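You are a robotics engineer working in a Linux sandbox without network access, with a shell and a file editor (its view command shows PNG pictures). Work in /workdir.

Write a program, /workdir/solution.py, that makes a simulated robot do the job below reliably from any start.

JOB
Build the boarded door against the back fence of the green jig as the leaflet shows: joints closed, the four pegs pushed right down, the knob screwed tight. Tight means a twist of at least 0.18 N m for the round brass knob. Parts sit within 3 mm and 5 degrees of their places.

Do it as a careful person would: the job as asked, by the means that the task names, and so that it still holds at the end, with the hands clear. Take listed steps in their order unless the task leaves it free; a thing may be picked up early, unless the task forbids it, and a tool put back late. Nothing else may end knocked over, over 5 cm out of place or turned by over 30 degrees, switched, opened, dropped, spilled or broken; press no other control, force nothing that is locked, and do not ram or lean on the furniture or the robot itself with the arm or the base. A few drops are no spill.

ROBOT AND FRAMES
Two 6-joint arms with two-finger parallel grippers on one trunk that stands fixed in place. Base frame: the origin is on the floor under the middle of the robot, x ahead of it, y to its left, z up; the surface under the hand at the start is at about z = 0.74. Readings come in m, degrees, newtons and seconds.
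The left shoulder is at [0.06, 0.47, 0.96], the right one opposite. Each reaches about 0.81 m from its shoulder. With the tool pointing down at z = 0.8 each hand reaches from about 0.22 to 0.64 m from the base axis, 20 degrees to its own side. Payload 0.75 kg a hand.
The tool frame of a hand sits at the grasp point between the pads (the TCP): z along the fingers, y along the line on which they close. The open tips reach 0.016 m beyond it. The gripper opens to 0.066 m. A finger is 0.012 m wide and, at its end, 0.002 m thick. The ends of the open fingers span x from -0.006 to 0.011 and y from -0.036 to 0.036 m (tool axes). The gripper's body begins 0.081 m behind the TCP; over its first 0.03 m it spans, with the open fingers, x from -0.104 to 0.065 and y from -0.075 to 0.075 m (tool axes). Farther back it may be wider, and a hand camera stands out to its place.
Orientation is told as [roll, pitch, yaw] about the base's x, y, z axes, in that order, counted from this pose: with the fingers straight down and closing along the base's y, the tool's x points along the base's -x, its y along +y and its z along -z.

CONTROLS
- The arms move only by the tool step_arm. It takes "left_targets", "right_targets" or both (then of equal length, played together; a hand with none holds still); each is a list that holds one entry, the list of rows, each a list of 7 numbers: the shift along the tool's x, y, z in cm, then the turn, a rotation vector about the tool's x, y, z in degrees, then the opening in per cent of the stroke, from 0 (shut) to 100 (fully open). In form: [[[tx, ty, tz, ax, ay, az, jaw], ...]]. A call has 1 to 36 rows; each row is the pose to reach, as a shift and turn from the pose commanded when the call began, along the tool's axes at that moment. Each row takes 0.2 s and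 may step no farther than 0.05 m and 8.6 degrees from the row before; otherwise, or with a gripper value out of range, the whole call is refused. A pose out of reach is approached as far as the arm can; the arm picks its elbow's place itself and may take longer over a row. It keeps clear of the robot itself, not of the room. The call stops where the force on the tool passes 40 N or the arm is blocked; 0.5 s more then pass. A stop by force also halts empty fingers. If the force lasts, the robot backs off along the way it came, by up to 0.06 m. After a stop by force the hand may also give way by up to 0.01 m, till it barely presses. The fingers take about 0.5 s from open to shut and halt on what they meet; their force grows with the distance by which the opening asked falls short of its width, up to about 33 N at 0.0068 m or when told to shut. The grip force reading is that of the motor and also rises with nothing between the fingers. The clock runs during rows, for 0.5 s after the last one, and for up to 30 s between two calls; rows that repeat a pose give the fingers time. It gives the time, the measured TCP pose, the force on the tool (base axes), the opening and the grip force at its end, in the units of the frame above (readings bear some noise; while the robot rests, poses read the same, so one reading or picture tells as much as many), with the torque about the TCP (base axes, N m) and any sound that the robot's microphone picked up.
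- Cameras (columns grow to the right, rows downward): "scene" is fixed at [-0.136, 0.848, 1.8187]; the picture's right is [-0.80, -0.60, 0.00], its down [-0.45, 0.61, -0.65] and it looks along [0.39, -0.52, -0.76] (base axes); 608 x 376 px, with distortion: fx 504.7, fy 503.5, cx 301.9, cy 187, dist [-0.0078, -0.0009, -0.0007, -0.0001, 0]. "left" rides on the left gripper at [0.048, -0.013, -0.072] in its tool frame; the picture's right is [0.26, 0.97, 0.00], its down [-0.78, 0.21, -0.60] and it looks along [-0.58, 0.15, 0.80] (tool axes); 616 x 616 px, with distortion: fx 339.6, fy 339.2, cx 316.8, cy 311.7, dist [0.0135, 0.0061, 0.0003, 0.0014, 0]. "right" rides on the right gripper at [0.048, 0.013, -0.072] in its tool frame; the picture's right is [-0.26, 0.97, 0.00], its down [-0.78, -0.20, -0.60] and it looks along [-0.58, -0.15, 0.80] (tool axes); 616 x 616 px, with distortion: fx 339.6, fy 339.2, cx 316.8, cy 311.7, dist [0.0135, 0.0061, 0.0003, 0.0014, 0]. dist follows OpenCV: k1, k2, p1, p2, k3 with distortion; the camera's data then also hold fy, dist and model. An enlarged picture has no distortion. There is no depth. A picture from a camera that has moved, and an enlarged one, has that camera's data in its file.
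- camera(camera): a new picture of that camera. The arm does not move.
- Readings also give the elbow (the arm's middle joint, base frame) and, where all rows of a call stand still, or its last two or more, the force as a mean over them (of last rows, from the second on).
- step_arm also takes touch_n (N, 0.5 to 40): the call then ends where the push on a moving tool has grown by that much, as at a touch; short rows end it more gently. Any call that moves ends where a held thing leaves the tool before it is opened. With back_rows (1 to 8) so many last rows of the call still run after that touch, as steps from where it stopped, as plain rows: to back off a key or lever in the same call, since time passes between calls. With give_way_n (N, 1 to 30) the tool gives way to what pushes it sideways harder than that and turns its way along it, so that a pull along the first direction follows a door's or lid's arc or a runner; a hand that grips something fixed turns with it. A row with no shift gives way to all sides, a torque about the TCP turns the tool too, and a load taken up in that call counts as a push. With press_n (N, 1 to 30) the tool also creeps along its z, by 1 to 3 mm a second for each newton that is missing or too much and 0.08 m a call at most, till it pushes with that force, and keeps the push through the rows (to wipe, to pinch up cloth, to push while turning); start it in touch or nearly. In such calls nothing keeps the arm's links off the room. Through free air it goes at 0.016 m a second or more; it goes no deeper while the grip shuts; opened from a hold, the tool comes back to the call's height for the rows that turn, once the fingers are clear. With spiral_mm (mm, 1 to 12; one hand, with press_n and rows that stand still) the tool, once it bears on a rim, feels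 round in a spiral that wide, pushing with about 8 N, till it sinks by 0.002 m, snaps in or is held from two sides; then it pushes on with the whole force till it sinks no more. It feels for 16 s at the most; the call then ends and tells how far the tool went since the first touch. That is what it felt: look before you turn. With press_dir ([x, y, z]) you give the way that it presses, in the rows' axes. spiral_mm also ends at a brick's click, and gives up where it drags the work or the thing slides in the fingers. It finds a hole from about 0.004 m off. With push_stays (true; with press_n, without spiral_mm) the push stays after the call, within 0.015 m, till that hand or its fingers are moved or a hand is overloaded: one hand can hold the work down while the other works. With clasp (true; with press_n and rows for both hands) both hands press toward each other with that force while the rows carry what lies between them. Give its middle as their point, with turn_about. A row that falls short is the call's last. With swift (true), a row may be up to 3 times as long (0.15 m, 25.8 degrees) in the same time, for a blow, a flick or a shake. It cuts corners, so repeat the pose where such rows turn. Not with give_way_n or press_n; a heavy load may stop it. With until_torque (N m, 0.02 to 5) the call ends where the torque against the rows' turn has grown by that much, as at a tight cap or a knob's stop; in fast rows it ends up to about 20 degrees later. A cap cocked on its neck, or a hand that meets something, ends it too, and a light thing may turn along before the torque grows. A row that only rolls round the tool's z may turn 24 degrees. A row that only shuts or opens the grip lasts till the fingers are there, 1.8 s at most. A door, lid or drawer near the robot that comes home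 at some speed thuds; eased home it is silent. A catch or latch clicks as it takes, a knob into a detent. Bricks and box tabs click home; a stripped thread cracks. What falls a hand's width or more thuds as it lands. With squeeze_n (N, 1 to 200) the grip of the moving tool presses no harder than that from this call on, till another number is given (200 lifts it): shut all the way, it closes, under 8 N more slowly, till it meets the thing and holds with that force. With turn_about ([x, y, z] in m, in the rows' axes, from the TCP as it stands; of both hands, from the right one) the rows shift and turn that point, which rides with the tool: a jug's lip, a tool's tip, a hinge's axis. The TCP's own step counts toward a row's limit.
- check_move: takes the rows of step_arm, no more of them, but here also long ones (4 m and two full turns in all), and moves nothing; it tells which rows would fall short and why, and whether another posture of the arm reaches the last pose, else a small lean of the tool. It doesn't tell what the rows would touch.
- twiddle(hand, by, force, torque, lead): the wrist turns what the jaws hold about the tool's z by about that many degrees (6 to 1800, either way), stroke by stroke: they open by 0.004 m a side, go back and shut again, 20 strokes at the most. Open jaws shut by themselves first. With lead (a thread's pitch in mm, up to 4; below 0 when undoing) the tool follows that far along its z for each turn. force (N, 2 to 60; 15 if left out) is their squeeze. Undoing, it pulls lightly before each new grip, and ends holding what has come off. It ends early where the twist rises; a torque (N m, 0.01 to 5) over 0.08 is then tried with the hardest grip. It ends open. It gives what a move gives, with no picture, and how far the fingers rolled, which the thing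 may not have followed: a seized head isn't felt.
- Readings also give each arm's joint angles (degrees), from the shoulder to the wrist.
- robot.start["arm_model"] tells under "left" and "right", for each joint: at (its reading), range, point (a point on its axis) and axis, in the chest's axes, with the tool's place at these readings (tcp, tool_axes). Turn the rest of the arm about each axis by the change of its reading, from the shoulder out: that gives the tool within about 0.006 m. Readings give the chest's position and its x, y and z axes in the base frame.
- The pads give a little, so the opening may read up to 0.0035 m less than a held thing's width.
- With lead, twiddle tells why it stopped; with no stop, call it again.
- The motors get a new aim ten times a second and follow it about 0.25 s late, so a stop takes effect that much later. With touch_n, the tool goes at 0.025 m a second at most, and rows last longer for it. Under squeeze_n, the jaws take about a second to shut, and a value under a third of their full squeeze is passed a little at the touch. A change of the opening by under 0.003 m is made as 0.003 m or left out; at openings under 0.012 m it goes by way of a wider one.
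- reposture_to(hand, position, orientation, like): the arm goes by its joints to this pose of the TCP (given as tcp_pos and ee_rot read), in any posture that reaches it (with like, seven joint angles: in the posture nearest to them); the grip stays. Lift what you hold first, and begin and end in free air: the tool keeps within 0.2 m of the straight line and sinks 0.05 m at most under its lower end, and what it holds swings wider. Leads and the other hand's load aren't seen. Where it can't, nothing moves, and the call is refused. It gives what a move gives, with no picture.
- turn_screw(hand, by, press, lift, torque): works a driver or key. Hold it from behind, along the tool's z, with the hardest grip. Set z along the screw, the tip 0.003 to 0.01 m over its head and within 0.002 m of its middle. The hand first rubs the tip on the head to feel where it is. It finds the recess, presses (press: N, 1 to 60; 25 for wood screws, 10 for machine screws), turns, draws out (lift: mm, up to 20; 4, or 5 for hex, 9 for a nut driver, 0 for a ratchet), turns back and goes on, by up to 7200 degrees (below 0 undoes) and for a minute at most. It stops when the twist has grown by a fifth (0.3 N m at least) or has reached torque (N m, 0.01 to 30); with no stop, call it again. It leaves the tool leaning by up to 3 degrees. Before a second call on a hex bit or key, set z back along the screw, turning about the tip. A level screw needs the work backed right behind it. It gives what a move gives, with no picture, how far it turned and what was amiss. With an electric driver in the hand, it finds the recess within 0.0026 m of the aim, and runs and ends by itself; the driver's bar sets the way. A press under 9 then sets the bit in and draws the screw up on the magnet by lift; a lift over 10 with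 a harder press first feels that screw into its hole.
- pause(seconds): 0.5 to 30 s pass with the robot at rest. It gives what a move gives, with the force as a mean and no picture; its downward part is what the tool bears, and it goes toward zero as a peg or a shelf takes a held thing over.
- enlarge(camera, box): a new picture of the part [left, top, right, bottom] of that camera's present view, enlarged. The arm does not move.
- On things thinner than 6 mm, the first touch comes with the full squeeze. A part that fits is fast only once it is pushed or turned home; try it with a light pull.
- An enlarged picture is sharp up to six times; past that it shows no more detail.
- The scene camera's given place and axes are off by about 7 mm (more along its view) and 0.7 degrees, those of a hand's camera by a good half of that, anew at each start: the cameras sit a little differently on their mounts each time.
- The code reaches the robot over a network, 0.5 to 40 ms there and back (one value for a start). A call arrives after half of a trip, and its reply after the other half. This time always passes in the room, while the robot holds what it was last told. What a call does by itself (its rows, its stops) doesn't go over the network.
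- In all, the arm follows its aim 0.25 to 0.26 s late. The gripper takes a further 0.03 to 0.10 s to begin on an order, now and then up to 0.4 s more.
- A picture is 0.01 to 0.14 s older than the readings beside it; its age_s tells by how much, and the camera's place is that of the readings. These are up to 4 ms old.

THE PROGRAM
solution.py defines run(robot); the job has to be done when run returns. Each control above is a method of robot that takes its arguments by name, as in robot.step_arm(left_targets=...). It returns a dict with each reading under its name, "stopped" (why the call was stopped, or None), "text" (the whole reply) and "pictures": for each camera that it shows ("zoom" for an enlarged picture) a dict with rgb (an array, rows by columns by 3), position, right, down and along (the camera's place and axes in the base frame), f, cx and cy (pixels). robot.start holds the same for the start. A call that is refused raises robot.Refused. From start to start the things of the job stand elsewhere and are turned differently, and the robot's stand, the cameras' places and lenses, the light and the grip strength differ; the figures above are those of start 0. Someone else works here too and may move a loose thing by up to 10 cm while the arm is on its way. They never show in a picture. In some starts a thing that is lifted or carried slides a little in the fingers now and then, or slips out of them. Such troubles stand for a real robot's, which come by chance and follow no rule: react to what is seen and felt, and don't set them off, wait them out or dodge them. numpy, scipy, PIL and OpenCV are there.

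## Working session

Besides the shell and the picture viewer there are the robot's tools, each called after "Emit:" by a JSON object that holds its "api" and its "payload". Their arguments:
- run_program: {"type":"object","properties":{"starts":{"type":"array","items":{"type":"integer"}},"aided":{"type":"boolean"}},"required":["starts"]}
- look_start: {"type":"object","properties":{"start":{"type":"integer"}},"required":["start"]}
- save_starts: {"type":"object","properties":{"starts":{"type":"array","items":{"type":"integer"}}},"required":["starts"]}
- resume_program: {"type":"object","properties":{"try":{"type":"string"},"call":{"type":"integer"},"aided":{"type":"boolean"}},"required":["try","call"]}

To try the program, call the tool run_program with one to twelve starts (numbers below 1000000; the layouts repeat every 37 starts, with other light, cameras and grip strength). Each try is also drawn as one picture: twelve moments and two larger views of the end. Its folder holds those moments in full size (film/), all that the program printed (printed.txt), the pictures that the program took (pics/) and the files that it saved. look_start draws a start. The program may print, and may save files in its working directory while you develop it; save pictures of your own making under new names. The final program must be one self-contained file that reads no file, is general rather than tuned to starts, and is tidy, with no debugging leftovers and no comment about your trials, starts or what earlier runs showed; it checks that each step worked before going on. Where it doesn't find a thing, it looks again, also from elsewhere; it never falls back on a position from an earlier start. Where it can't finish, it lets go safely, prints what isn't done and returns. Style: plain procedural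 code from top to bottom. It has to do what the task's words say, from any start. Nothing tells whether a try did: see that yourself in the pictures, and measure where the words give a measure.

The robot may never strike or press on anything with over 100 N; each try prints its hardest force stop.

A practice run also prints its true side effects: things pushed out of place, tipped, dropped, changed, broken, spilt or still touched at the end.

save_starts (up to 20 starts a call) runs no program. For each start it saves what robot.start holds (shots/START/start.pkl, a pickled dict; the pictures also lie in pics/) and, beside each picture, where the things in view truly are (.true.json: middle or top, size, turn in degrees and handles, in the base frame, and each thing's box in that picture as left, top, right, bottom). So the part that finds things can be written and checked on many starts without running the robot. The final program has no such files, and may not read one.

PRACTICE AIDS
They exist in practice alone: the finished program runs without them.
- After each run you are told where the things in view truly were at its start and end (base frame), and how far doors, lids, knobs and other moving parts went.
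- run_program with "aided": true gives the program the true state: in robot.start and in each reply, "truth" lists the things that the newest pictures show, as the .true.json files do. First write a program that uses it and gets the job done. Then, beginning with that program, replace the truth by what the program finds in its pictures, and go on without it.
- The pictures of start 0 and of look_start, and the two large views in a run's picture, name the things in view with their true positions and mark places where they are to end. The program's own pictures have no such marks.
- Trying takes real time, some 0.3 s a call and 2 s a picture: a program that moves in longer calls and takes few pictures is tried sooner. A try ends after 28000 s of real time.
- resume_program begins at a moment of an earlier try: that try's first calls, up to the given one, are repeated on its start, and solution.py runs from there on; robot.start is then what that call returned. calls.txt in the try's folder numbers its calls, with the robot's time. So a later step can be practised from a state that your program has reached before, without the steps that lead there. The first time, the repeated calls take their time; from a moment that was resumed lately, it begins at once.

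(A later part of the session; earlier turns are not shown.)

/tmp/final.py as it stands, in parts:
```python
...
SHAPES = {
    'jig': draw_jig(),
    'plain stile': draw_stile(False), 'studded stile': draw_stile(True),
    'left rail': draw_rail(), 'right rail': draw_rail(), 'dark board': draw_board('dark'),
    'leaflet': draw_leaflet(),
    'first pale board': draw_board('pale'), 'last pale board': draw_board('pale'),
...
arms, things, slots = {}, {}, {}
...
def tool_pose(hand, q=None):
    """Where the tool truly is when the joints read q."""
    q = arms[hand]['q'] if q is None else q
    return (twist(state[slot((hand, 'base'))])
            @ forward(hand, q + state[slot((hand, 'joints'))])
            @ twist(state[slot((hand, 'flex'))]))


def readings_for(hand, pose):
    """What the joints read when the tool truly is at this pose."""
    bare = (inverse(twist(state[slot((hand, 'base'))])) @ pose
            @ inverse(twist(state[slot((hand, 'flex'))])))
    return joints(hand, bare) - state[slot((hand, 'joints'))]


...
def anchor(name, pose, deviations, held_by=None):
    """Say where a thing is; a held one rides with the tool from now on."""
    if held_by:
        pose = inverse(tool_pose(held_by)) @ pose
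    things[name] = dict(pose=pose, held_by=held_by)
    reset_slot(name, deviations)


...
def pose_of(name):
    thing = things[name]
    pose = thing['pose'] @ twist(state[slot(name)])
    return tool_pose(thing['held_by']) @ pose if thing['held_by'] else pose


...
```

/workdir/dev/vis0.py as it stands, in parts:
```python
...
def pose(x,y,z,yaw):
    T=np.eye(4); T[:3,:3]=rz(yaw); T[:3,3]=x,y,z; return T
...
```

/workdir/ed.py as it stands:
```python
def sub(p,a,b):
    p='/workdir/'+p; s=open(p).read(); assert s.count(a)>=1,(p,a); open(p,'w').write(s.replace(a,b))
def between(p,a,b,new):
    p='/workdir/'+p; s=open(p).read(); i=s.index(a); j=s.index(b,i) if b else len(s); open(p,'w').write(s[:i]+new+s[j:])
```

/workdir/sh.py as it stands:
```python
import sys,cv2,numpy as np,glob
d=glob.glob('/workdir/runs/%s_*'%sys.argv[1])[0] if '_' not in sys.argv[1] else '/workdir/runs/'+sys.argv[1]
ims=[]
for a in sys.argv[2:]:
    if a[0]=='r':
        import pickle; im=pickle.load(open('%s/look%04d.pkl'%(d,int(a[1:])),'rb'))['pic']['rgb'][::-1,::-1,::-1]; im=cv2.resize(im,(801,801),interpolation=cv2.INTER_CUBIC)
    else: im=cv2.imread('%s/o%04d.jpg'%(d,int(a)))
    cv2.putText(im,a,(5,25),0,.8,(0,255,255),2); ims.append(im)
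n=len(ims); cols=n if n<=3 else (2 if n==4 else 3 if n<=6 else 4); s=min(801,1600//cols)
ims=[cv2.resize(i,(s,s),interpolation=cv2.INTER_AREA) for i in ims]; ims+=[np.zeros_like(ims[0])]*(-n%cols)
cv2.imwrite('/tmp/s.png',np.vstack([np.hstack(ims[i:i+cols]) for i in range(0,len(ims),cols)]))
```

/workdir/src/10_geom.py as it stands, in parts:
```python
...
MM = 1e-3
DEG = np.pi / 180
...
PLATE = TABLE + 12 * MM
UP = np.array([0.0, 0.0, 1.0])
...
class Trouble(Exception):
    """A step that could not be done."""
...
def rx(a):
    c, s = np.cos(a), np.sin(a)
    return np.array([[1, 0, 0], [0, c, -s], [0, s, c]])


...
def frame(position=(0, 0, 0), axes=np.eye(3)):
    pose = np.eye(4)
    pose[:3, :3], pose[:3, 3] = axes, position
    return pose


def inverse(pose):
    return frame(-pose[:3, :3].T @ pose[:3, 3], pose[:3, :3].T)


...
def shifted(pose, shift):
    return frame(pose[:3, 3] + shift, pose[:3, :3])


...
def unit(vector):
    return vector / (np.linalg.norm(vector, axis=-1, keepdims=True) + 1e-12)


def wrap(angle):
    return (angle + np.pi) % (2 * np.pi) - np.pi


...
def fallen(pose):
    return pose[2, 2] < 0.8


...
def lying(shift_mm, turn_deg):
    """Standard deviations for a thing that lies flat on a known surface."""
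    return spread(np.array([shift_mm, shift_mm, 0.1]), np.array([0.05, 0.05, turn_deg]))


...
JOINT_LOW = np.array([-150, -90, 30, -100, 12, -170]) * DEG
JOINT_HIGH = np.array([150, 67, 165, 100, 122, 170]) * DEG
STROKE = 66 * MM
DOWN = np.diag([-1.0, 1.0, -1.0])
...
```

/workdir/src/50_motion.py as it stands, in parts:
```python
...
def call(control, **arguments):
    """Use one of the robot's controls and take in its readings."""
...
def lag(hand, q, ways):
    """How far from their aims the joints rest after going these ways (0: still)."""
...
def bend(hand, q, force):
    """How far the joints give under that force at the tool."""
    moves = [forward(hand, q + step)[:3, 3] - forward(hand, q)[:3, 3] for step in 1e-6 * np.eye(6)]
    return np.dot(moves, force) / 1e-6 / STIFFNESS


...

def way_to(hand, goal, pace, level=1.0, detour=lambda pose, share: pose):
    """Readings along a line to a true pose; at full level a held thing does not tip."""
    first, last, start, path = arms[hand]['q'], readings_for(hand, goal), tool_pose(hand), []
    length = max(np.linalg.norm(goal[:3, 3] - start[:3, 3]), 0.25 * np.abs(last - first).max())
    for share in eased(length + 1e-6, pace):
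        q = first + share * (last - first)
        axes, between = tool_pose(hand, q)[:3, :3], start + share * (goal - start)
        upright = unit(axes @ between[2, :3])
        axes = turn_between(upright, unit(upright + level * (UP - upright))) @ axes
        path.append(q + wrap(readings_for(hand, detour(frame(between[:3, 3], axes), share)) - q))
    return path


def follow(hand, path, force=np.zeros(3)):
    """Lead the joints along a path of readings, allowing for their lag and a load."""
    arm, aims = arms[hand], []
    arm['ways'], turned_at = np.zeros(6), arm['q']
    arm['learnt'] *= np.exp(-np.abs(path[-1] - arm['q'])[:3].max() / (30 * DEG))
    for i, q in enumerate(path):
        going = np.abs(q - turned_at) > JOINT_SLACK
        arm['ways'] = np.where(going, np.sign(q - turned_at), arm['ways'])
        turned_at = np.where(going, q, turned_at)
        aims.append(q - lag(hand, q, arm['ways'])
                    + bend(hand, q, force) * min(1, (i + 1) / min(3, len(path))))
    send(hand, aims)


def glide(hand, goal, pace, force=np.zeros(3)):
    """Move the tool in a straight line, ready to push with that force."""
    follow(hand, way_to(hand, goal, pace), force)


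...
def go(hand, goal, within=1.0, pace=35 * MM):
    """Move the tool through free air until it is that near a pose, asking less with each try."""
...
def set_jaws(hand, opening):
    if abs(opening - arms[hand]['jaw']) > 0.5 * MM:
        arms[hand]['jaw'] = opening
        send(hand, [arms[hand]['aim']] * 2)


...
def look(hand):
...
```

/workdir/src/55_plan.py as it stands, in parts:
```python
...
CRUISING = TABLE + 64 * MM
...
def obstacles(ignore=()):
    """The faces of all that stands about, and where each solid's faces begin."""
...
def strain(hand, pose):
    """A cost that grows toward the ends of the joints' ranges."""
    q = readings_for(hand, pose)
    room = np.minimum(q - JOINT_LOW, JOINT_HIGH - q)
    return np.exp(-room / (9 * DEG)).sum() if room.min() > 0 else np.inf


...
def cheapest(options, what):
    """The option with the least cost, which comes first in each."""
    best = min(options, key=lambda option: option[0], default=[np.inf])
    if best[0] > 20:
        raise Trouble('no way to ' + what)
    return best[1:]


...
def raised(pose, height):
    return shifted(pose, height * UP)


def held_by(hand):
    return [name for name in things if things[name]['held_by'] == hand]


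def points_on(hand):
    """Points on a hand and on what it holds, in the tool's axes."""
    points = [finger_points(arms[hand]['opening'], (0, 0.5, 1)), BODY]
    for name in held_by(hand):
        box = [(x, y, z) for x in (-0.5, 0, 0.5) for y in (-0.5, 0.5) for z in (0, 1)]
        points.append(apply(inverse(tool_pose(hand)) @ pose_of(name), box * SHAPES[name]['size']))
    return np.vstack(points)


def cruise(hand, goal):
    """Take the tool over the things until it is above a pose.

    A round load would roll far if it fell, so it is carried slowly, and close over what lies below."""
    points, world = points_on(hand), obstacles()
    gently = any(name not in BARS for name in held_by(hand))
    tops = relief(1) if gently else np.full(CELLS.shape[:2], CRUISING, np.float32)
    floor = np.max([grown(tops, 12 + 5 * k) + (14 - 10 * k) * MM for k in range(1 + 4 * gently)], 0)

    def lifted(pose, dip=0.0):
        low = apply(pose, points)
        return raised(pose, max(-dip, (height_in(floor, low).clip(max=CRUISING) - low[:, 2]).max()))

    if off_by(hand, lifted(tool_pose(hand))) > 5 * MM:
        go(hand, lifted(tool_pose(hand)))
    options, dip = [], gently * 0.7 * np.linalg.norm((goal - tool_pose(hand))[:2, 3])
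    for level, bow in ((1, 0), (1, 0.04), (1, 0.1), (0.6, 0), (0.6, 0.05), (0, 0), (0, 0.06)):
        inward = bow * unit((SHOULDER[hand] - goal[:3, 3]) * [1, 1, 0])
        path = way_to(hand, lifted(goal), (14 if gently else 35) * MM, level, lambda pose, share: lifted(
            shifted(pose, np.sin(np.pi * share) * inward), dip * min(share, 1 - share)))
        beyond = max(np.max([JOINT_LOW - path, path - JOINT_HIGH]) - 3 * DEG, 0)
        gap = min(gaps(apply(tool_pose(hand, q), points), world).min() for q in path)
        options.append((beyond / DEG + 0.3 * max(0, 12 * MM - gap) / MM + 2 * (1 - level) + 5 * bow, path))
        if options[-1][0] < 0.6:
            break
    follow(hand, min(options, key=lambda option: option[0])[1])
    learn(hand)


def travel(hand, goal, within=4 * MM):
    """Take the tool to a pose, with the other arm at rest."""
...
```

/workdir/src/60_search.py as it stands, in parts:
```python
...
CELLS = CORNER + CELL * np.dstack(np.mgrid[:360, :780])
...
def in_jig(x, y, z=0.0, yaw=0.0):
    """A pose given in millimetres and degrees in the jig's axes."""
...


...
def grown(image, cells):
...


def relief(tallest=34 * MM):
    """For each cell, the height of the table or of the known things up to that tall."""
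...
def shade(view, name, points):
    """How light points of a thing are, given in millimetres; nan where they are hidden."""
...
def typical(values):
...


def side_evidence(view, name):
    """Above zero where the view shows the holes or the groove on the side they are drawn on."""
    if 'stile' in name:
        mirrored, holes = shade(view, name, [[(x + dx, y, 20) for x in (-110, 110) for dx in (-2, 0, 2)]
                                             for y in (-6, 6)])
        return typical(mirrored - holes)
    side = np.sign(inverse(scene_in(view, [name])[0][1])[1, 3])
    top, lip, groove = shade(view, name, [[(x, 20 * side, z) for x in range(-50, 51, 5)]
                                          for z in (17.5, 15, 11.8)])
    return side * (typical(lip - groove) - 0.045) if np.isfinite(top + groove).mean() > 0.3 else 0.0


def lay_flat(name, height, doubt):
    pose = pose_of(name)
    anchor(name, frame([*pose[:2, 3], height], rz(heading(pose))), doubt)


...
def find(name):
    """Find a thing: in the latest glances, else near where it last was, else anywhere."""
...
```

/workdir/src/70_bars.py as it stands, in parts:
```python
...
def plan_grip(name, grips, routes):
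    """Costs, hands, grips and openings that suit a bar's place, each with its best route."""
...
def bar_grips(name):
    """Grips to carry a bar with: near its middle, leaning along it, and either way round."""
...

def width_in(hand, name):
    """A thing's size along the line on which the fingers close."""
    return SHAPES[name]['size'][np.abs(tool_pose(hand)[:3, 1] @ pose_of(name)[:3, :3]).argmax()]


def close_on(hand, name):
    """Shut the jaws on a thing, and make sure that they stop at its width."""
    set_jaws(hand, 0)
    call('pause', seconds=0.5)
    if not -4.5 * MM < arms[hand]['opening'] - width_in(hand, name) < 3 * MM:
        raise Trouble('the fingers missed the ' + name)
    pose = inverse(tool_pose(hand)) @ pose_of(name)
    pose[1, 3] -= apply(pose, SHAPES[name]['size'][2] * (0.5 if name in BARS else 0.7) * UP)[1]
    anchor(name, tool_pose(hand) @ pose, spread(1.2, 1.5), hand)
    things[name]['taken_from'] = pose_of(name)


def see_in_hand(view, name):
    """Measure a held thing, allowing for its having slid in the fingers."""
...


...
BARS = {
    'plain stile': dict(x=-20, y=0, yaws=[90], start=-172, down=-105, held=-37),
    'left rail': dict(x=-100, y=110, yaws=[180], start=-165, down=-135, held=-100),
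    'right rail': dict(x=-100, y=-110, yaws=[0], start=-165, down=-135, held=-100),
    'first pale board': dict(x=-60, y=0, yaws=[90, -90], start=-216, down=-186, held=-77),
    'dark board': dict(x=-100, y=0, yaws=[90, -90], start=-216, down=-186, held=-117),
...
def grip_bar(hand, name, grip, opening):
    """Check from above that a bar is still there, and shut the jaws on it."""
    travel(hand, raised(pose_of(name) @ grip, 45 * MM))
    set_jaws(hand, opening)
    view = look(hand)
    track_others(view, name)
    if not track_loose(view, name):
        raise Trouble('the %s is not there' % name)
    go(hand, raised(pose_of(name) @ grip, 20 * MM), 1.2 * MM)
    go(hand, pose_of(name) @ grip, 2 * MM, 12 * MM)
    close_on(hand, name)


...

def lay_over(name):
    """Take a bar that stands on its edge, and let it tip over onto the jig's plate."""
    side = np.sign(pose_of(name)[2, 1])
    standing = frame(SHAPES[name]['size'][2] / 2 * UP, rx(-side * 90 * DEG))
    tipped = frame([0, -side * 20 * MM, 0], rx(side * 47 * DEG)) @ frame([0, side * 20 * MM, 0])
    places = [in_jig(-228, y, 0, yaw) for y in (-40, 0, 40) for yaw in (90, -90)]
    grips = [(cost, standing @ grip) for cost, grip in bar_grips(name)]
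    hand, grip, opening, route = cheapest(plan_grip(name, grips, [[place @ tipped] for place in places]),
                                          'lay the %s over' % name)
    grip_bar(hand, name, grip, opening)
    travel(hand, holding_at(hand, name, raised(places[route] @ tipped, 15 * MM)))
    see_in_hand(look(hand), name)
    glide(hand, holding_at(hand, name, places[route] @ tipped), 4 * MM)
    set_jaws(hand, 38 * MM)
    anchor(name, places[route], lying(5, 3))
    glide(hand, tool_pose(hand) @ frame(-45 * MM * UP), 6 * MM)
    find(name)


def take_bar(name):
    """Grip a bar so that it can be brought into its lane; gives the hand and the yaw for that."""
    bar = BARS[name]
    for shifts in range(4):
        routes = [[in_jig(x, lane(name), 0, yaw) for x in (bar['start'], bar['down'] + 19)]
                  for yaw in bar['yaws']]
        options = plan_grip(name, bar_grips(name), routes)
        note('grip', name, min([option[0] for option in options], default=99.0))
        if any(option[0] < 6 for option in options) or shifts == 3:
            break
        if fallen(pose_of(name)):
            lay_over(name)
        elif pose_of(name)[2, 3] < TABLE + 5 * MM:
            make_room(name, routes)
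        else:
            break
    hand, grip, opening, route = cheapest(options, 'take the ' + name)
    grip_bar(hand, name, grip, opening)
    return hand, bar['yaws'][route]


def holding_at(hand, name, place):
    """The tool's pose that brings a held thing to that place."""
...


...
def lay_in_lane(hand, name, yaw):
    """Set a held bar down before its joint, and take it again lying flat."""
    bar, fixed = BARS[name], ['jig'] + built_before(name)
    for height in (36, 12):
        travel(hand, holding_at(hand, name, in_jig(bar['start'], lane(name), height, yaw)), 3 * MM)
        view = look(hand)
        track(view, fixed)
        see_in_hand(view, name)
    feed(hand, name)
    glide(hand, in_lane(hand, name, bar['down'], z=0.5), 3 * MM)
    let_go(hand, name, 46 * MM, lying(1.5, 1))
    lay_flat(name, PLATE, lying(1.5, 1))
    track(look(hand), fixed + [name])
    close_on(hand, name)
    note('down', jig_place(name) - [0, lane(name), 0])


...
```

```bash
cd /workdir; ls runs | tail -30; grep -n "^c3[3-9][0-9] \|^c4[0-2][0-9] " runs/038_start38/trace.txt | cut -c1-170 | head -120
```

```text
033_start3
033_start4
033_start5
033_start6
033_start9
034_start12
034_start13
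034_start14
034_start19
034_start3
034_start6
034_start9
035_start12
035_start14
035_start41
035_start42
035_start47
035_start48
035_start53
035_start9
036_start42
037_start42
038_start37
038_start38
038_start39
038_start40
038_start43
038_start45
038_start52
038_start56
415:c331 t759 glide right [ 392.9 -326.9  827.2] miss [-1.1 -0.1 -1.4] 0.3 F [ 0.6 -1.  -5.1] o 39.3
416:c334 t764 DROP right rail [-165.3 -125.9   51.6]
417:c337 t768 glide right [ 381.3 -144.9  867. ] miss [-0.5  0.8  0.6] 0.4 F [ 0.4  1.1 -4.2] o 47.9
418:c341 t776 glide left [ 293.3  470.2 1039.1] miss [-0.6  0.6  0.4] 0.3 F [-0.7 -0.6 -3.8] o 66.0
419:c346 t784   v346 j:0.91 ss:0.85 l:0.26 lpb:0.90 pb:0.96 kb:0.94 k:0.98 r:0.78 p1:0.98 p2:0.98 p3:0.99 p4:0.98 ps:0.94 lr:0.75 /7
420:c346 t784   v346 j:0.91 ss:0.85 lpb:0.90 pb:0.96 kb:0.94 k:0.95 r:0.78 p1:0.98 p2:0.98 p3:0.99 p4:0.98 ps:0.94 lr:0.76 /6
421:c346 t784     err ss(-3.5,2.4) lpb(-2.2,2.1) pb(-0.0,-11.0) k(-2.1,2.9) r(-2.5,3.7) p1(-4.2,5.2) p2(-5.0,4.8) p3(-4.6,4.9) p4(-4.9,5.5) ps(-3.2,3.4) lr(-4.2,4.1)
422:c349 t793   v349 j:0.80 ss:0.97 l:0.69 lpb:0.80 kb:0.91 k:0.99 r:0.80 ps:0.94 lr:0.85 /13
423:c349 t793     err ss(-3.5,2.4) lpb(-2.1,2.1) kb(-1.8,2.9) k(-2.0,3.0) r(-2.4,3.7) ps(-3.3,3.3) lr(-4.2,4.0)
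424:c351 t798   v351 j:0.75 ss:0.90 lpb:0.73 /2
425:c351 t798     err ss(-3.5,2.4) lpb(-2.1,2.1)
426:c351 t798   v351 rr:0.85 /0
427:c353 t803   v353 rr:0.85 /1
428:c353 t803     err rr(-3.4,3.2)
429:c356 t809   v356 rr:0.96 /1
430:c356 t809     err rr(-3.4,3.2)
431:c356 t809 # side right rail 131.7 2
432:c356 t809 # grip right rail 8.0
433:c358 t818 glide right [ 476.6 -273.2  810.1] miss [ 0.9 -0.5  0.7] 0.5 F [1.3 0.7 2.4] o 65.7
434:c360 t820   v360 j:0.76 ss:0.94 /1
435:c360 t820     err ss(-3.5,2.4)
436:c360 t820   v360 rr:0.75 /0
437:c360 t820   v360 rr:0.74 /0
438:c360 t820   v360 rr:0.74 /0
439:c361 t822 glide right [ 476.7 -273.5  785.1] miss [-0.1  0.2  0.3] 0.3 F [1.4 0.  1.1] o 48.8
440:c362 t824 glide right [ 476.7 -273.5  765.1] miss [ 0.4 -0.9  0. ] 0.3 F [-4.3 -1.9  2.1] o 48.8
441:c364 t826 # drag right [-41.2   3.1  25.1] 49.0 [  1.6 -10.7   0.1]
442:c365 t828 glide right [ 480.1 -284.3  766.6] miss [-0.6 -0.2 -0.6] 0.2 F [ 5.   3.2 -4.6] o 40.9
443:c367 t831 glide right [ 479.7 -284.8  801.5] miss [ 0.6 -0.6  0.6] 0.4 F [-0.2 -0.6 -3.4] o 56.1
444:c368 t833 glide right [ 480.3 -285.4  825.6] miss [0.1 0.8 1.2] 0.3 F [ 0.1  0.  -3.9] o 56.1
445:c372 t842   v372 j:0.98 /1
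446:c372 t842   v372 rr:0.76 /0
447:c372 t842   v372 rr:0.76 /0
448:c372 t842 # grip right rail 0.4
449:c374 t848 glide right [ 489.5 -281.7  807.5] miss [ 0.5 -0.1  0.4] 0.1 F [ 1.  -0.2  2.2] o 66.0
450:c376 t849   v376 j:0.70 ss:0.92 kb:0.94 r:0.97 /1
451:c376 t849     err ss(-3.5,2.4) kb(-1.9,2.9) r(-2.5,3.7)
452:c376 t849   v376 rr:0.80 /0
453:c376 t849   v376 rr:0.80 /0
454:c376 t849   v376 rr:0.80 /0
455:c377 t851 glide right [ 489.5 -282.   782.4] miss [ 0.5 -0.4 -0.3] 0.3 F [1.1 0.7 1.5] o 53.1
456:c378 t853 glide right [ 489.5 -282.   762.4] miss [ 0.1 -0.  -0.3] 0.4 F [-0.8  1.   3. ] o 53.1
457:c381 t857 glide right [ 489.3 -282.1  826. ] miss [-0.8  0.4 -1.5] 0.2 F [-0.1 -0.6 -4.2] o 39.3
458:c385 t869 glide right [ 375.4 -131.6  809.6] miss [ 0.1 -0.9 -1.1] 0.2 F [0.7 0.8 1. ] o 39.3
459:c386 t869   v386 rr:0.79 /0
460:c386 t869   v386 rr:0.77 /0
461:c386 t869   v386 rr:0.78 /0
462:c387 t872 glide right [ 375.4 -132.4  827.2] miss [-0.7  1.1 -0.7] 0.4 F [ 0.9  0.9 -4.3] o 39.3
463:c389 t874 glide right [ 376.  -131.8  786.1] miss [ 0.3 -0.   0.3] 0.4 F [ 1.8 -0.1  0.8] o 39.3
464:c390 t874   v390 j:0.91 /1
465:c390 t874   v390 rr:0.83 /0
466:c390 t874   v390 rr:0.83 /0
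467:c390 t874   v390 rr:0.81 /0
468:c391 t876 glide right [ 376.1 -131.8  778.1] miss [-0.4 -0.  -0.3] 0.5 F [-2.7 -4.6  0.7] o 39.3
469:c392 t878 glide right [ 391.1 -131.8  777.1] miss [-1.  -0.2 -0.3] 0.2 F [-5.  -5.1  1. ] o 39.3
470:c392 t878 # feed -150 [-1.1 -0.3  2.6] -0.1 [-5.  -5.1  1. ]
471:c393 t880 glide right [ 406.1 -131.7  777.1] miss [-2.  -0.1 -0.6] 0.1 F [-5.5 -5.4  1.6] o 39.3
472:c393 t880 # feed -135 [-1.9  0.   2.4] 0.1 [-5.5 -5.4  1.6]
473:c394 t881 glide right [ 406.1 -131.7  774.6] miss [-1.2  0.1  0.3] 0.1 F [-5.9 -5.1  2.6] o 39.3
474:c396 t882   v396 j:0.84 rr:0.74 /2
475:c396 t882     err rr(-3.7,3.2)
476:c398 t884 # down [-135.5    0.7    0.3]
477:c399 t885 glide right [ 407.3 -132.2  774.1] miss [-0.5  1.5  1.3] 0.3 F [-1.5 -0.7  2.5] o 39.3
478:c399 t885 # enter -1 0 [-134.4    1.     0.4] 0.1 [-1.5 -0.7  2.5]
479:c400 t888 glide right [ 425.3 -132.1  774.1] miss [1.5 0.3 1.2] 0.3 F [-6.1 -4.4  2.9] o 39.3
480:c400 t888 # enter -1 0 [-114.5   -0.2    0.2] 0.2 [-6.1 -4.4  2.9]
481:c401 t889 glide right [ 441.3 -131.4  774.2] miss [-0.5 -0.6  1.2] 0.3 F [-7.6 -6.   2.6] o 39.3
482:c401 t889 # stroke [-100.5   -0.3    0.2] [-7.6 -6.   2.6]
483:c402 t891 glide right [ 442.8 -131.4  774.2] miss [-1.8 -0.5  1.1] 0.3 F [-20.2  -7.    3.8] o 39.3
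484:c403 t892 glide right [ 440.9 -133.4  774.2] miss [-0.3  1.6  1.2] 0.3 F [ 6.4  6.8 -1.5] o 39.3
485:c405 t895 glide right [ 441.3 -132.7  810.5] miss [-0.5  0.1 -0.6] 0.4 F [-1.2  0.5 -3.6] o 47.2
486:c406 t897 glide right [ 440.8 -132.7  820.1] miss [0.2 0.2 0.1] 0.0 F [ 0.1  0.1 -3.6] o 47.2
487:c411 t911   v411 j:0.97 ps:0.97 lr:0.81 rr:0.76 /3
488:c411 t911     err ps(-3.4,4.2) lr(-4.2,4.2) rr(-3.5,3.7)
489:c411 t911 # rail -80.5 -0.2
490:c411 t911 # done right rail ps+-16 dr+-96 dr--97
491:c411 t911 ===== first pale board
492:c411 t911 # grip first pale board 0.9
493:c414 t920 glide left [427.  327.7 806.3] miss [ 0.5  0.1 -0.2] 0.1 F [-1.  -0.3  1.8] o 66.0
494:c416 t921   v416 db:0.88 pb:0.88 p3:0.98 /1
495:c416 t921     err db(-5.5,5.2) pb(-5.1,4.9) p3(-4.7,4.9)
496:c416 t921   v416 fpb:0.97 /0
497:c417 t924 glide left [427.2 327.6 781.3] miss [-0.4 -0.5  0.1] 0.2 F [ 1.5 -0.2  2. ] o 58.1
498:c418 t925 glide left [427.2 327.6 761.3] miss [ 1.7 -0.3 -0.3] 0.2 F [-4.9  0.8  2.5] o 58.1
499:c421 t929 glide left [429.3 327.1 824.8] miss [ 0.1  0.3 -2.1] 0.4 F [ 2.2  0.  -3.8] o 38.6
500:c424 t934 DROP first pale board [-200.6  156.8   52.2]
501:c427 t939 glide left [399.4 142.4 864.6] miss [-0.2  0.8  0.8] 0.2 F [ 1.1  0.  -3.4] o 47.9
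```

```bash
cd /workdir; python3 sh.py 038_start38 r353 r356 r376 r411
```

```text
(no output)
```

View /tmp/s.png

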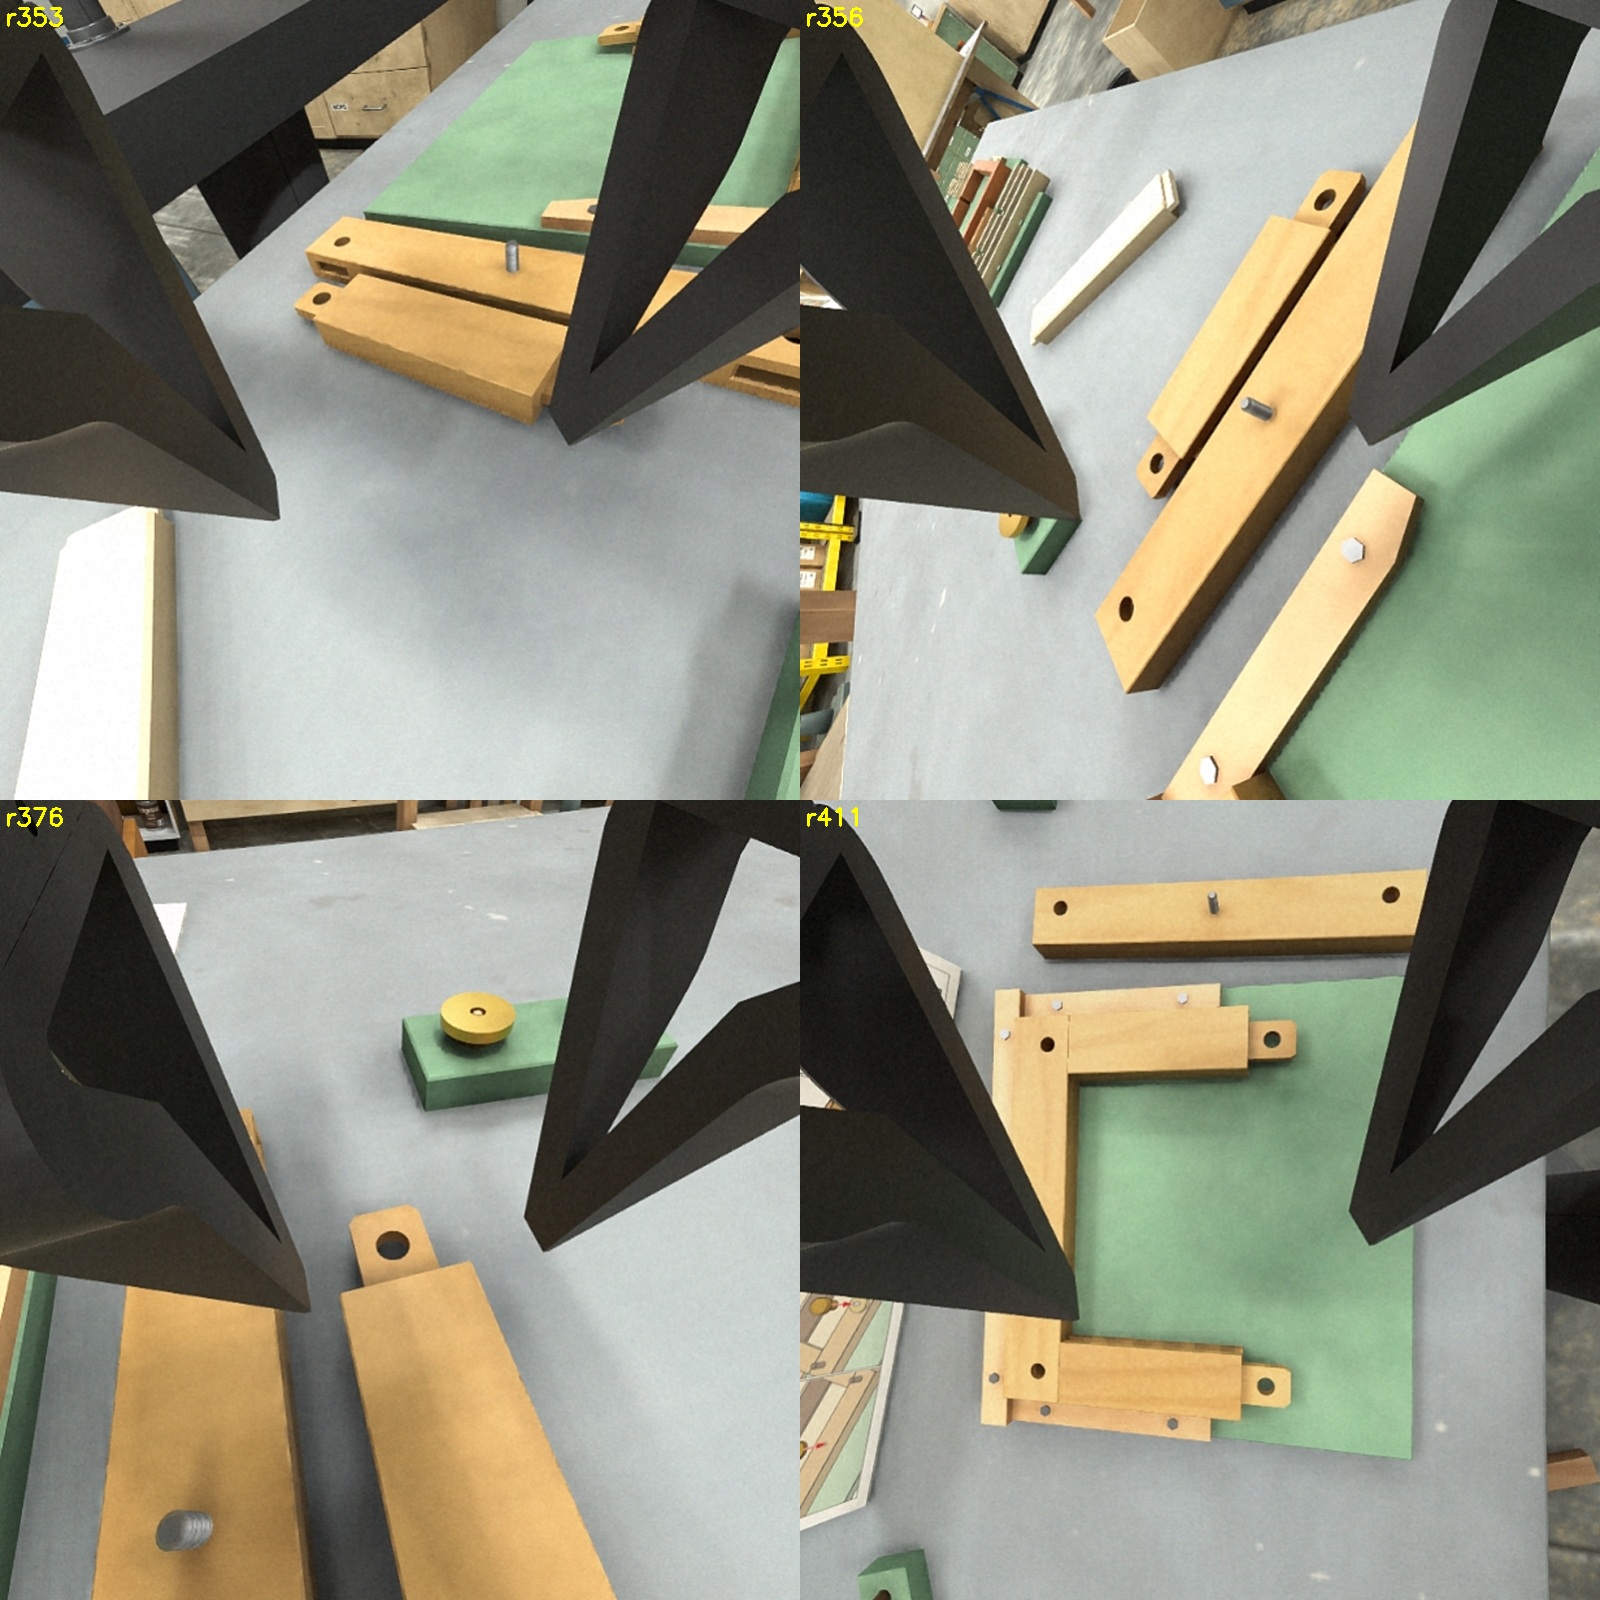

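```bash
cd /workdir; python3 - <<'E'
from ed import *
# groove evidence
between('src/60_search.py',"    top, lip, groove = shade(","\n\ndef lay_flat",'''    top, lip, groove, foot = shade(view, name, [[(x, 20 * side, z) for x in range(-50, 51, 5)]
                                                for z in (17.5, 15, 11.8, 7)])
    shown = np.isfinite(top + lip + groove + foot)
    return side * (max(0, np.median((lip - groove)[shown])) - 0.045) if shown.mean() > 0.3 else 0.0
''')
# wrist roll
sub('src/50_motion.py','''def way_to(hand, goal, pace, level=1.0, detour=lambda pose, share: pose):
    """Readings along a line to a true pose; at full level a held thing does not tip."""
    first, last, start, path = arms[hand]['q'], readings_for(hand, goal), tool_pose(hand), []
''','''def way_to(hand, goal, last, pace, level=1.0, detour=lambda pose, share: pose):
    """Readings along a line to a true pose and its readings; at full level a held thing does not tip."""
    first, start, path = arms[hand]['q'], tool_pose(hand), []
''')
sub('src/50_motion.py','''    follow(hand, way_to(hand, goal, pace), force)
''','''    nearest = arms[hand]['q'] + wrap(readings_for(hand, goal) - arms[hand]['q'])
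    follow(hand, way_to(hand, goal, nearest, pace), force)
''')
sub('src/50_motion.py','''        aims.append(q - lag(hand, q, arm['ways'])
                    + bend(hand, q, force) * min(1, (i + 1) / min(3, len(path))))
''','''        load = bend(hand, q, force) * min(1, (i + 1) / min(3, len(path)))
        aims.append(np.clip(q - lag(hand, q, arm['ways']) + load, -JOINT_END, JOINT_END))
''')
sub('src/10_geom.py','''STROKE = 66''','''JOINT_END = 174.5 * DEG
STROKE = 66''')
sub('src/55_plan.py','''    room = np.minimum(q - JOINT_LOW, JOINT_HIGH - q)
''','''    room = np.minimum(q - JOINT_LOW, JOINT_HIGH - q)
    room[5] -= 5 * DEG * (1 / max(np.sin(q[4]), 0.2) - 1)
''')
sub('src/55_plan.py','"""A cost that grows toward the ends of the joints\' ranges."""','"""A cost that grows toward the ends of the joints\' ranges; a straight wrist needs more room to roll."""')
# low carry
sub('src/55_plan.py',"box = [(x, y, z) for x in (-0.5, 0, 0.5) for y","box = [(x, y, z) for x in np.linspace(-0.5, 0.5, 9) for y")
between('src/55_plan.py',"    A round load would roll far","\n    def lifted(",'''    A load could roll or turn over if it fell, so it is carried slowly, and close over what lies below."""
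    points, world, loaded = points_on(hand), obstacles(), bool(held_by(hand))
    tops = relief(1) if loaded else np.full(CELLS.shape[:2], CRUISING, np.float32)
    pace = 14 if loaded else 35
    if BARS.keys() & held_by(hand):
        tops, pace = tops.clip(PLATE) + 4 * MM, 20
    floor = np.max([grown(tops, 12 + 5 * k) + (14 - 10 * k) * MM for k in range(1 + 4 * loaded)], 0)
''')
sub('src/55_plan.py',"options, dip = [], gently * 0.7","options, dip = [], loaded * 0.7")
sub('src/55_plan.py','''        path = way_to(hand, lifted(goal), (14 if gently else 35) * MM, level, lambda pose, share: lifted(
''','''        path = way_to(hand, end, readings_for(hand, end), pace * MM, level, lambda pose, share: lifted(
''')
sub('src/55_plan.py',"    options, dip = [], loaded * 0.7","    options, end, dip = [], lifted(goal), loaded * 0.7")
sub('src/70_bars.py',"for height in (36, 12):","for height in (24, 12):")
# approach
sub('src/70_bars.py','''    travel(hand, raised(pose_of(name) @ grip, 45 * MM))
    set_jaws(hand, opening)
''','''    across = (pose_of(name) @ grip)[:3, 1]
    above = unit(UP - across[2] * across)
    travel(hand, shifted(pose_of(name) @ grip, 45 * MM * above))
    set_jaws(hand, opening)
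''')
sub('src/70_bars.py',"go(hand, raised(pose_of(name) @ grip, 20 * MM), 1.2 * MM)","go(hand, shifted(pose_of(name) @ grip, 20 * MM * above), 1.2 * MM)")
# diagonal rescue
between('src/70_bars.py',"def lay_over(name):","def take_bar",'''def lay_over(name):
    """Take a rolled bar by its width, its diagonal or its thickness, and let it tip flat onto the jig's plate."""
    side, (_, width, thickness) = np.sign(pose_of(name)[2, 1]), SHAPES[name]['size']
    grips = [(cost, frame(thickness / 2 * UP, rx(-side * turn)) @ raised(grip, -depth * MM))
             for turn, depth in ((0, 10), (np.arctan2(thickness, width), 11), (np.pi / 2, 0))
             for cost, grip in bar_grips(name)]
    edge = frame([0, -side * width / 2, 0])
    places = [(in_jig(-228, y, 0, yaw), edge @ frame(axes=rx(side * roll * DEG)) @ inverse(edge))
              for y in (-40, 0, 40) for yaw in (90, -90) for roll in (0, 25, 47)]
    hand, grip, opening, route = cheapest(plan_grip(name, grips, [[flat @ tip] for flat, tip in places]),
                                          'lay the %s over' % name)
    flat, tip = places[route]
    grip_bar(hand, name, grip, opening)
    travel(hand, holding_at(hand, name, raised(flat @ tip, 15 * MM)))
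    see_in_hand(look(hand), name)
    glide(hand, holding_at(hand, name, flat @ tip), 4 * MM)
    set_jaws(hand, arms[hand]['opening'] + 18 * MM)
    anchor(name, flat, lying(5, 3))
    glide(hand, tool_pose(hand) @ frame(-45 * MM * UP), 6 * MM)
    find(name)


''')
sub('src/70_bars.py',"        if fallen(pose_of(name)):\n            lay_over","        if abs(pose_of(name)[2, 1]) > 0.25:\n            lay_over")
between('src/70_bars.py',"def width_in(hand, name):","    pose = inverse(tool_pose(hand)) @ pose_of(name)\n    pose[1, 3]",'''def width_in(hand, name):
    """A thing's size along the line on which the fingers close."""
    return SHAPES[name]['size'][np.abs(tool_pose(hand)[:3, 1] @ pose_of(name)[:3, :3]).argmax()]


def close_on(hand, name):
    """Shut the jaws on a thing, and make sure that they stop at its width, or at a bar's diagonal."""
    set_jaws(hand, 0)
    call('pause', seconds=0.5)
    askew = name in BARS and np.abs(tool_pose(hand)[:3, 1] @ pose_of(name)[:3, :3]).max() < 0.96
    if not -4.5 * MM < arms[hand]['opening'] - width_in(hand, name) < (3 + 5 * askew) * MM:
        raise Trouble('the fingers missed the ' + name)
''')
E
grep -n "way_to\|typical" src/*.py; sed -n '/^def cruise/,/^def travel/p' src/55_plan.py; grep -n "def track_loose" -A16 src/40_vision.py; cat dev/m2.py; cat dev/pp.py
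```

```text
src/50_motion.py:83:def way_to(hand, goal, last, pace, level=1.0, detour=lambda pose, share: pose):
src/50_motion.py:113:    follow(hand, way_to(hand, goal, nearest, pace), force)
src/55_plan.py:127:        path = way_to(hand, end, readings_for(hand, end), pace * MM, level, lambda pose, share: lifted(
src/60_search.py:217:def typical(values):
src/60_search.py:226:        return typical(mirrored - holes)
def cruise(hand, goal):
    """Take the tool over the things until it is above a pose.

    A load could roll or turn over if it fell, so it is carried slowly, and close over what lies below."""
    points, world, loaded = points_on(hand), obstacles(), bool(held_by(hand))
    tops = relief(1) if loaded else np.full(CELLS.shape[:2], CRUISING, np.float32)
    pace = 14 if loaded else 35
    if BARS.keys() & held_by(hand):
        tops, pace = tops.clip(PLATE) + 4 * MM, 20
    floor = np.max([grown(tops, 12 + 5 * k) + (14 - 10 * k) * MM for k in range(1 + 4 * loaded)], 0)

    def lifted(pose, dip=0.0):
        low = apply(pose, points)
        return raised(pose, max(-dip, (height_in(floor, low).clip(max=CRUISING) - low[:, 2]).max()))

    if off_by(hand, lifted(tool_pose(hand))) > 5 * MM:
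        go(hand, lifted(tool_pose(hand)))
    options, end, dip = [], lifted(goal), loaded * 0.7 * np.linalg.norm((goal - tool_pose(hand))[:2, 3])
    for level, bow in ((1, 0), (1, 0.04), (1, 0.1), (0.6, 0), (0.6, 0.05), (0, 0), (0, 0.06)):
        inward = bow * unit((SHOULDER[hand] - goal[:3, 3]) * [1, 1, 0])
        path = way_to(hand, end, readings_for(hand, end), pace * MM, level, lambda pose, share: lifted(
            shifted(pose, np.sin(np.pi * share) * inward), dip * min(share, 1 - share)))
        beyond = max(np.max([JOINT_LOW - path, path - JOINT_HIGH]) - 3 * DEG, 0)
        gap = min(gaps(apply(tool_pose(hand, q), points), world).min() for q in path)
        options.append((beyond / DEG + 0.3 * max(0, 12 * MM - gap) / MM + 2 * (1 - level) + 5 * bow, path))
        if options[-1][0] < 0.6:
            break
    follow(hand, min(options, key=lambda option: option[0])[1])
    learn(hand)


def travel(hand, goal, within=4 * MM):
314:def track_loose(view, name):
315-    """Track a thing that may have shifted or turned; one that lies flat stays so."""
316-    doubt = lying if pose_of(name)[2, 2] > 0.999 else spread
317-    return track_best(view, name, [(None, doubt(*sizes)) for sizes in ((1.5, 1), (5, 4), (14, 9))])
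318-
319-
320-def fit_fingers(view):
321-    """Find how the camera sits on the hand from the fingers' silhouettes."""
322-    hand = view['hand']
323-    pose, lines = inverse(mount(hand)), []
324-    jacobian = linearise(lambda: inverse(mount(hand)), [(hand, 'camera')])
325-    for side in (-1, 1):
326-        corners = np.vstack([finger(view['opening'], side, share) for share in (0, 0.6)])
327-        ring = list(hull_points(apply(pose, corners)))
328-        lines += [corners[[a, b]] / MM for a, b in zip(ring, ring[1:] + ring[:1]) if min(a, b) < 4]
329-    items = [(drawing('dark', (0, 0, 0), [], lines, pitch=1), pose)]
330-    whole = dict(view, clear=np.ones_like(view['clear']))
import glob,pickle,sys,re,numpy as np
for d in sorted(glob.glob('/workdir/runs/%s_*'%sys.argv[1])):
    tr=open(d+'/trace.txt').read().split('\n'); looks=sorted(glob.glob(d+'/look*.pkl'))
    for i,l in enumerate(tr):
        m=re.match(r'c(\d+) t\d+ DROP (.*?) \[',l)
        if not m: continue
        c,name=int(m[1]),m[2]
        nxt=[x for x in tr[i:] if '# grip' in x]
        if not nxt: print(d[-7:],name,'never found'); continue
        c2=int(nxt[0].split()[0][1:]); L=[p for p in looks if int(p[-8:-4])<=c2][-1]; D=pickle.load(open(L,'rb'))
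        P=D['things'][name]['pose'] if name in D['things'] else None
        key=name.split()[-1]; ts=[t for t in D['seen'] if key in t['name']]
        t=min(ts,key=lambda t:np.linalg.norm(np.array(t['centre'][:2])-P[:2,3]))
        w=[x for x in tr[i:tr.index(nxt[0])] if '# ways' in x]
        print(d[-7:],name,'c%d'%c,'tilt',t['tilt'],'z',t['foot_top_z'],'est',w[-1].split('[')[1][:22] if w else 'flat',nxt[0].split()[-1])
exec(open('/workdir/dev/lib.py').read())
def load(path):
    global D
    D=d=pickle.load(open(path,'rb')); n=len(state); state[:]=d['state'][:n]; covariance[:]=d['covariance'][:n,:n]
    for a,b in ((arms,'arms'),(things,'things'),(slots,'slots')): a.clear(); a.update(d[b])
    for h in HANDS: arms[h].setdefault('table',np.zeros(3))
    if 'pic' in d: return make_view(d['hand'],d['pic'])
```

```bash
cd /workdir; export OMP_NUM_THREADS=1; python3 - <<'E'
from ed import *
between('src/60_search.py',"def typical(values):","def side_evidence",'')
sub('src/60_search.py',"        return typical(mirrored - holes)\n","        return np.nanmedian(mirrored - holes) if np.isfinite(mirrored - holes).mean() > 0.3 else 0.0\n")
E
python3 dev/m2.py 038 | awk '{print}' | grep -v "tilt 0.0\|tilt 0 " | cut -c1-130; cat dev/lib.py; for s in 52 56; do grep -n "# grip" runs/038_start$s/trace.txt | head -12; done
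```

```text
start37 plain stile c143 tilt 2 z [0.752, 0.779] est '2.69/5', '2.67/5', '2 0.8
start37 right rail c303 tilt 11 z [0.734, 0.789] est '2.36/11', '2.07/11',  0.6
start37 first pale board c384 tilt 7 z [0.74, 0.769] est '2.46/7', '2.44/7', '2 0.3
start37 studded stile c661 tilt 21 z [0.752, 0.799] est '2.43/23', '2.41/23',  0.9
start38 plain stile c135 tilt 7 z [0.752, 0.787] est '2.40/6', '2.40/6', '2 2.2
start39 plain stile c144 tilt 2 z [0.752, 0.781] est '2.47/2', '2.47/2', '2 1.8
start39 right rail c310 tilt 8 z [0.749, 0.789] est '2.35/10', '2.35/10',  0.1
start39 studded stile c634 tilt 19 z [0.74, 0.786] est '2.32/19', '2.08/18',  1.2
start40 last pale board never found
start43 last pale board c691 tilt 174 z [0.739, 0.775] est '2.00/6', '1.99/6', '1 0.4
start45 first pale board c349 tilt 25 z [0.752, 0.783] est '2.67/24', '2.65/24',  1.1
start45 last pale board c529 tilt 173 z [0.75, 0.785] est '1.97/7', '1.82/5', '1 0.6
start52 plain stile c137 tilt 2 z [0.752, 0.773] est '2.43/3', '2.25/3', '2 1.3
start52 right rail c294 tilt 41 z [0.74, 0.781] est '2.54/39', '2.54/39',  10.7
start56 plain stile c131 tilt 4 z [0.74, 0.777] est '2.50/4', '2.27/4', '2 1.2
start56 left rail c227 tilt 90 z [0.74, 0.78] est '2.32/90', '2.12/90',  99.0
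start56 right rail c360 tilt 140 z [0.74, 0.781] est '2.50/41', '1.73/39',  10.4
import glob,pickle,sys,time,os
for _f in sorted(glob.glob('/workdir/src/*.py')): exec(compile(open(_f).read(),_f,'exec'))
np.set_printoptions(precision=2,suppress=True,linewidth=170)
def overlay(view,names=None,scale=1.5,mask=True):
    im=cv2.resize(view['rgb'].clip(0,255).astype(np.uint8),None,fx=scale,fy=scale,interpolation=cv2.INTER_CUBIC)
    for n in names or things:
        C=inverse(camera_of(view))@pose_of(n)
        _,px,_,_=visible_edges(view,SHAPES[n],C,scene_in(view,things))
        for u,v in (px+.5)*scale-.5: cv2.circle(im,(int(u*16),int(v*16)),10,(255,0,255),-1,cv2.LINE_AA,4)
    if mask:
        cs,_=cv2.findContours(cv2.resize(view['clear'],None,fx=scale,fy=scale).astype(np.uint8),cv2.RETR_LIST,cv2.CHAIN_APPROX_NONE); cv2.drawContours(im,cs,-1,(0,255,255),1)
    return im[::-1,::-1]
def sheet(ims,cols,out,size=None):
    ims=[cv2.resize(np.ascontiguousarray(i),(size,size*i.shape[0]//i.shape[1]),interpolation=cv2.INTER_AREA) if size else i for i in ims]
    ims+= [np.zeros_like(ims[0])]*(-len(ims)%cols)
    cv2.imwrite(out,np.vstack([np.hstack(ims[i:i+cols]) for i in range(0,len(ims),cols)])[...,::-1])
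def reset():
    state[:]=0; covariance[:]=0; arms.clear(); things.clear(); slots.clear()
def truth_poses(truth):
    out={}; pegs=list(PEGS)
    for t in truth:
        c=np.array(t['centre']); y=t['yaw']*DEG; n=t['name']; p=np.r_[c[:2],t['foot_top_z'][0]]
        if n=='plain stile': out[n]=frame(p,rz(y+np.pi))
        elif n=='studded stile': out[n]=frame(p,rz(y))
        elif n=='door rail': out['left rail' if 'left rail' not in out and (c[1]>0.05) else 'right rail']=frame(p,rz(y-np.pi/2))
        elif n=='dark door board': out['dark board']=frame(p,rz(y))
        elif n=='pale door board': out['first pale board' if c[1]>0.05 else 'last pale board']=frame(p,rz(y))
        elif n in('peg block','knob block'): out[n]=frame(p,rz(y))
        elif n=='walnut peg' and t['tilt']==0: out[pegs.pop(0)]=frame(p)
        elif n=='brass knob rose' and 'rose' in SHAPES: out['rose']=frame(p)
        elif n=='round brass knob' and 'knob' in SHAPES: out['knob']=frame(p)
    return out
def all_truth(d):
    T={}
    for e in d['log']:
        for t in e['r'].get('truth',[]): T[(t['name'],tuple(t['centre']))]=t
    return list(T.values())
def load_view(e):
    h=e['h']; arms[h]['q']=joints(h,read_pose(e['r'],h)); arms[h]['opening']=e['r'][h+'_opening']; let_flex(h)
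    return make_view(h,e['pic'])
class Plot:
    def __init__(s,x0,x1,y0,y1,dx,dy,W=800,H=600):
        s.r=(x0,x1,y0,y1); s.W,s.H=W,H; s.im=np.full((H,W,3),255,np.uint8)
        for x in np.arange(np.ceil(x0/dx)*dx,x1,dx): u,_=s.p(x,y0); cv2.line(s.im,(u,0),(u,H),(220,220,220)); cv2.putText(s.im,'%g'%round(x,3),(u,H-4),0,.4,(0,0,0))
        for y in np.arange(np.ceil(y0/dy)*dy,y1,dy): _,v=s.p(x0,y); cv2.line(s.im,(0,v),(W,v),(220,220,220)); cv2.putText(s.im,'%g'%round(y,3),(2,v),0,.4,(0,0,0))
    def p(s,x,y): x0,x1,y0,y1=s.r; return int((x-x0)/(x1-x0)*s.W),int((y1-y)/(y1-y0)*s.H)
    def dot(s,x,y,c=(0,0,0),r=2): cv2.circle(s.im,s.p(x,y),r,c,-1)

def ab(n): return ''.join(w[0] for w in n.split())
_measure=measure
def measure(view,names):
    f=_measure(view,names); MEAS.append(' '.join(f"{ab(n)}:{x:.2f}" for n,x in zip(names,f['found']))+f" /{f['surprise']:.0f}"); return f
MEAS=[]
202:c122 t352 # grip plain stile 1.6
258:c159 t436 # grip plain stile 1.3
315:c213 t536 # grip left rail 0.2
354:c245 t600 # grip left rail 0.2
398:c280 t652 # grip right rail 0.4
460:c321 t743 # grip right rail 10.7
479:c346 t787 # grip right rail 10.7
494:c382 t845 # grip right rail 10.7
514:c407 t892 # grip right rail 10.7
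537:c453 t978 # grip right rail 10.7
561:c501 t1070 # grip right rail 10.6
172:c118 t332 # grip plain stile 1.3
228:c156 t421 # grip plain stile 1.2
285:c213 t528 # grip left rail 0.3
340:c251 t606 # grip left rail 99.0
368:c284 t682 # grip left rail 0.4
394:c309 t743 # grip left rail 1.7
433:c347 t801 # grip right rail 0.2
495:c386 t889 # grip right rail 10.4
509:c407 t934 # grip right rail 10.4
524:c429 t976 # grip right rail 10.4
538:c450 t1018 # grip right rail 10.4
553:c471 t1060 # grip right rail 10.5
```

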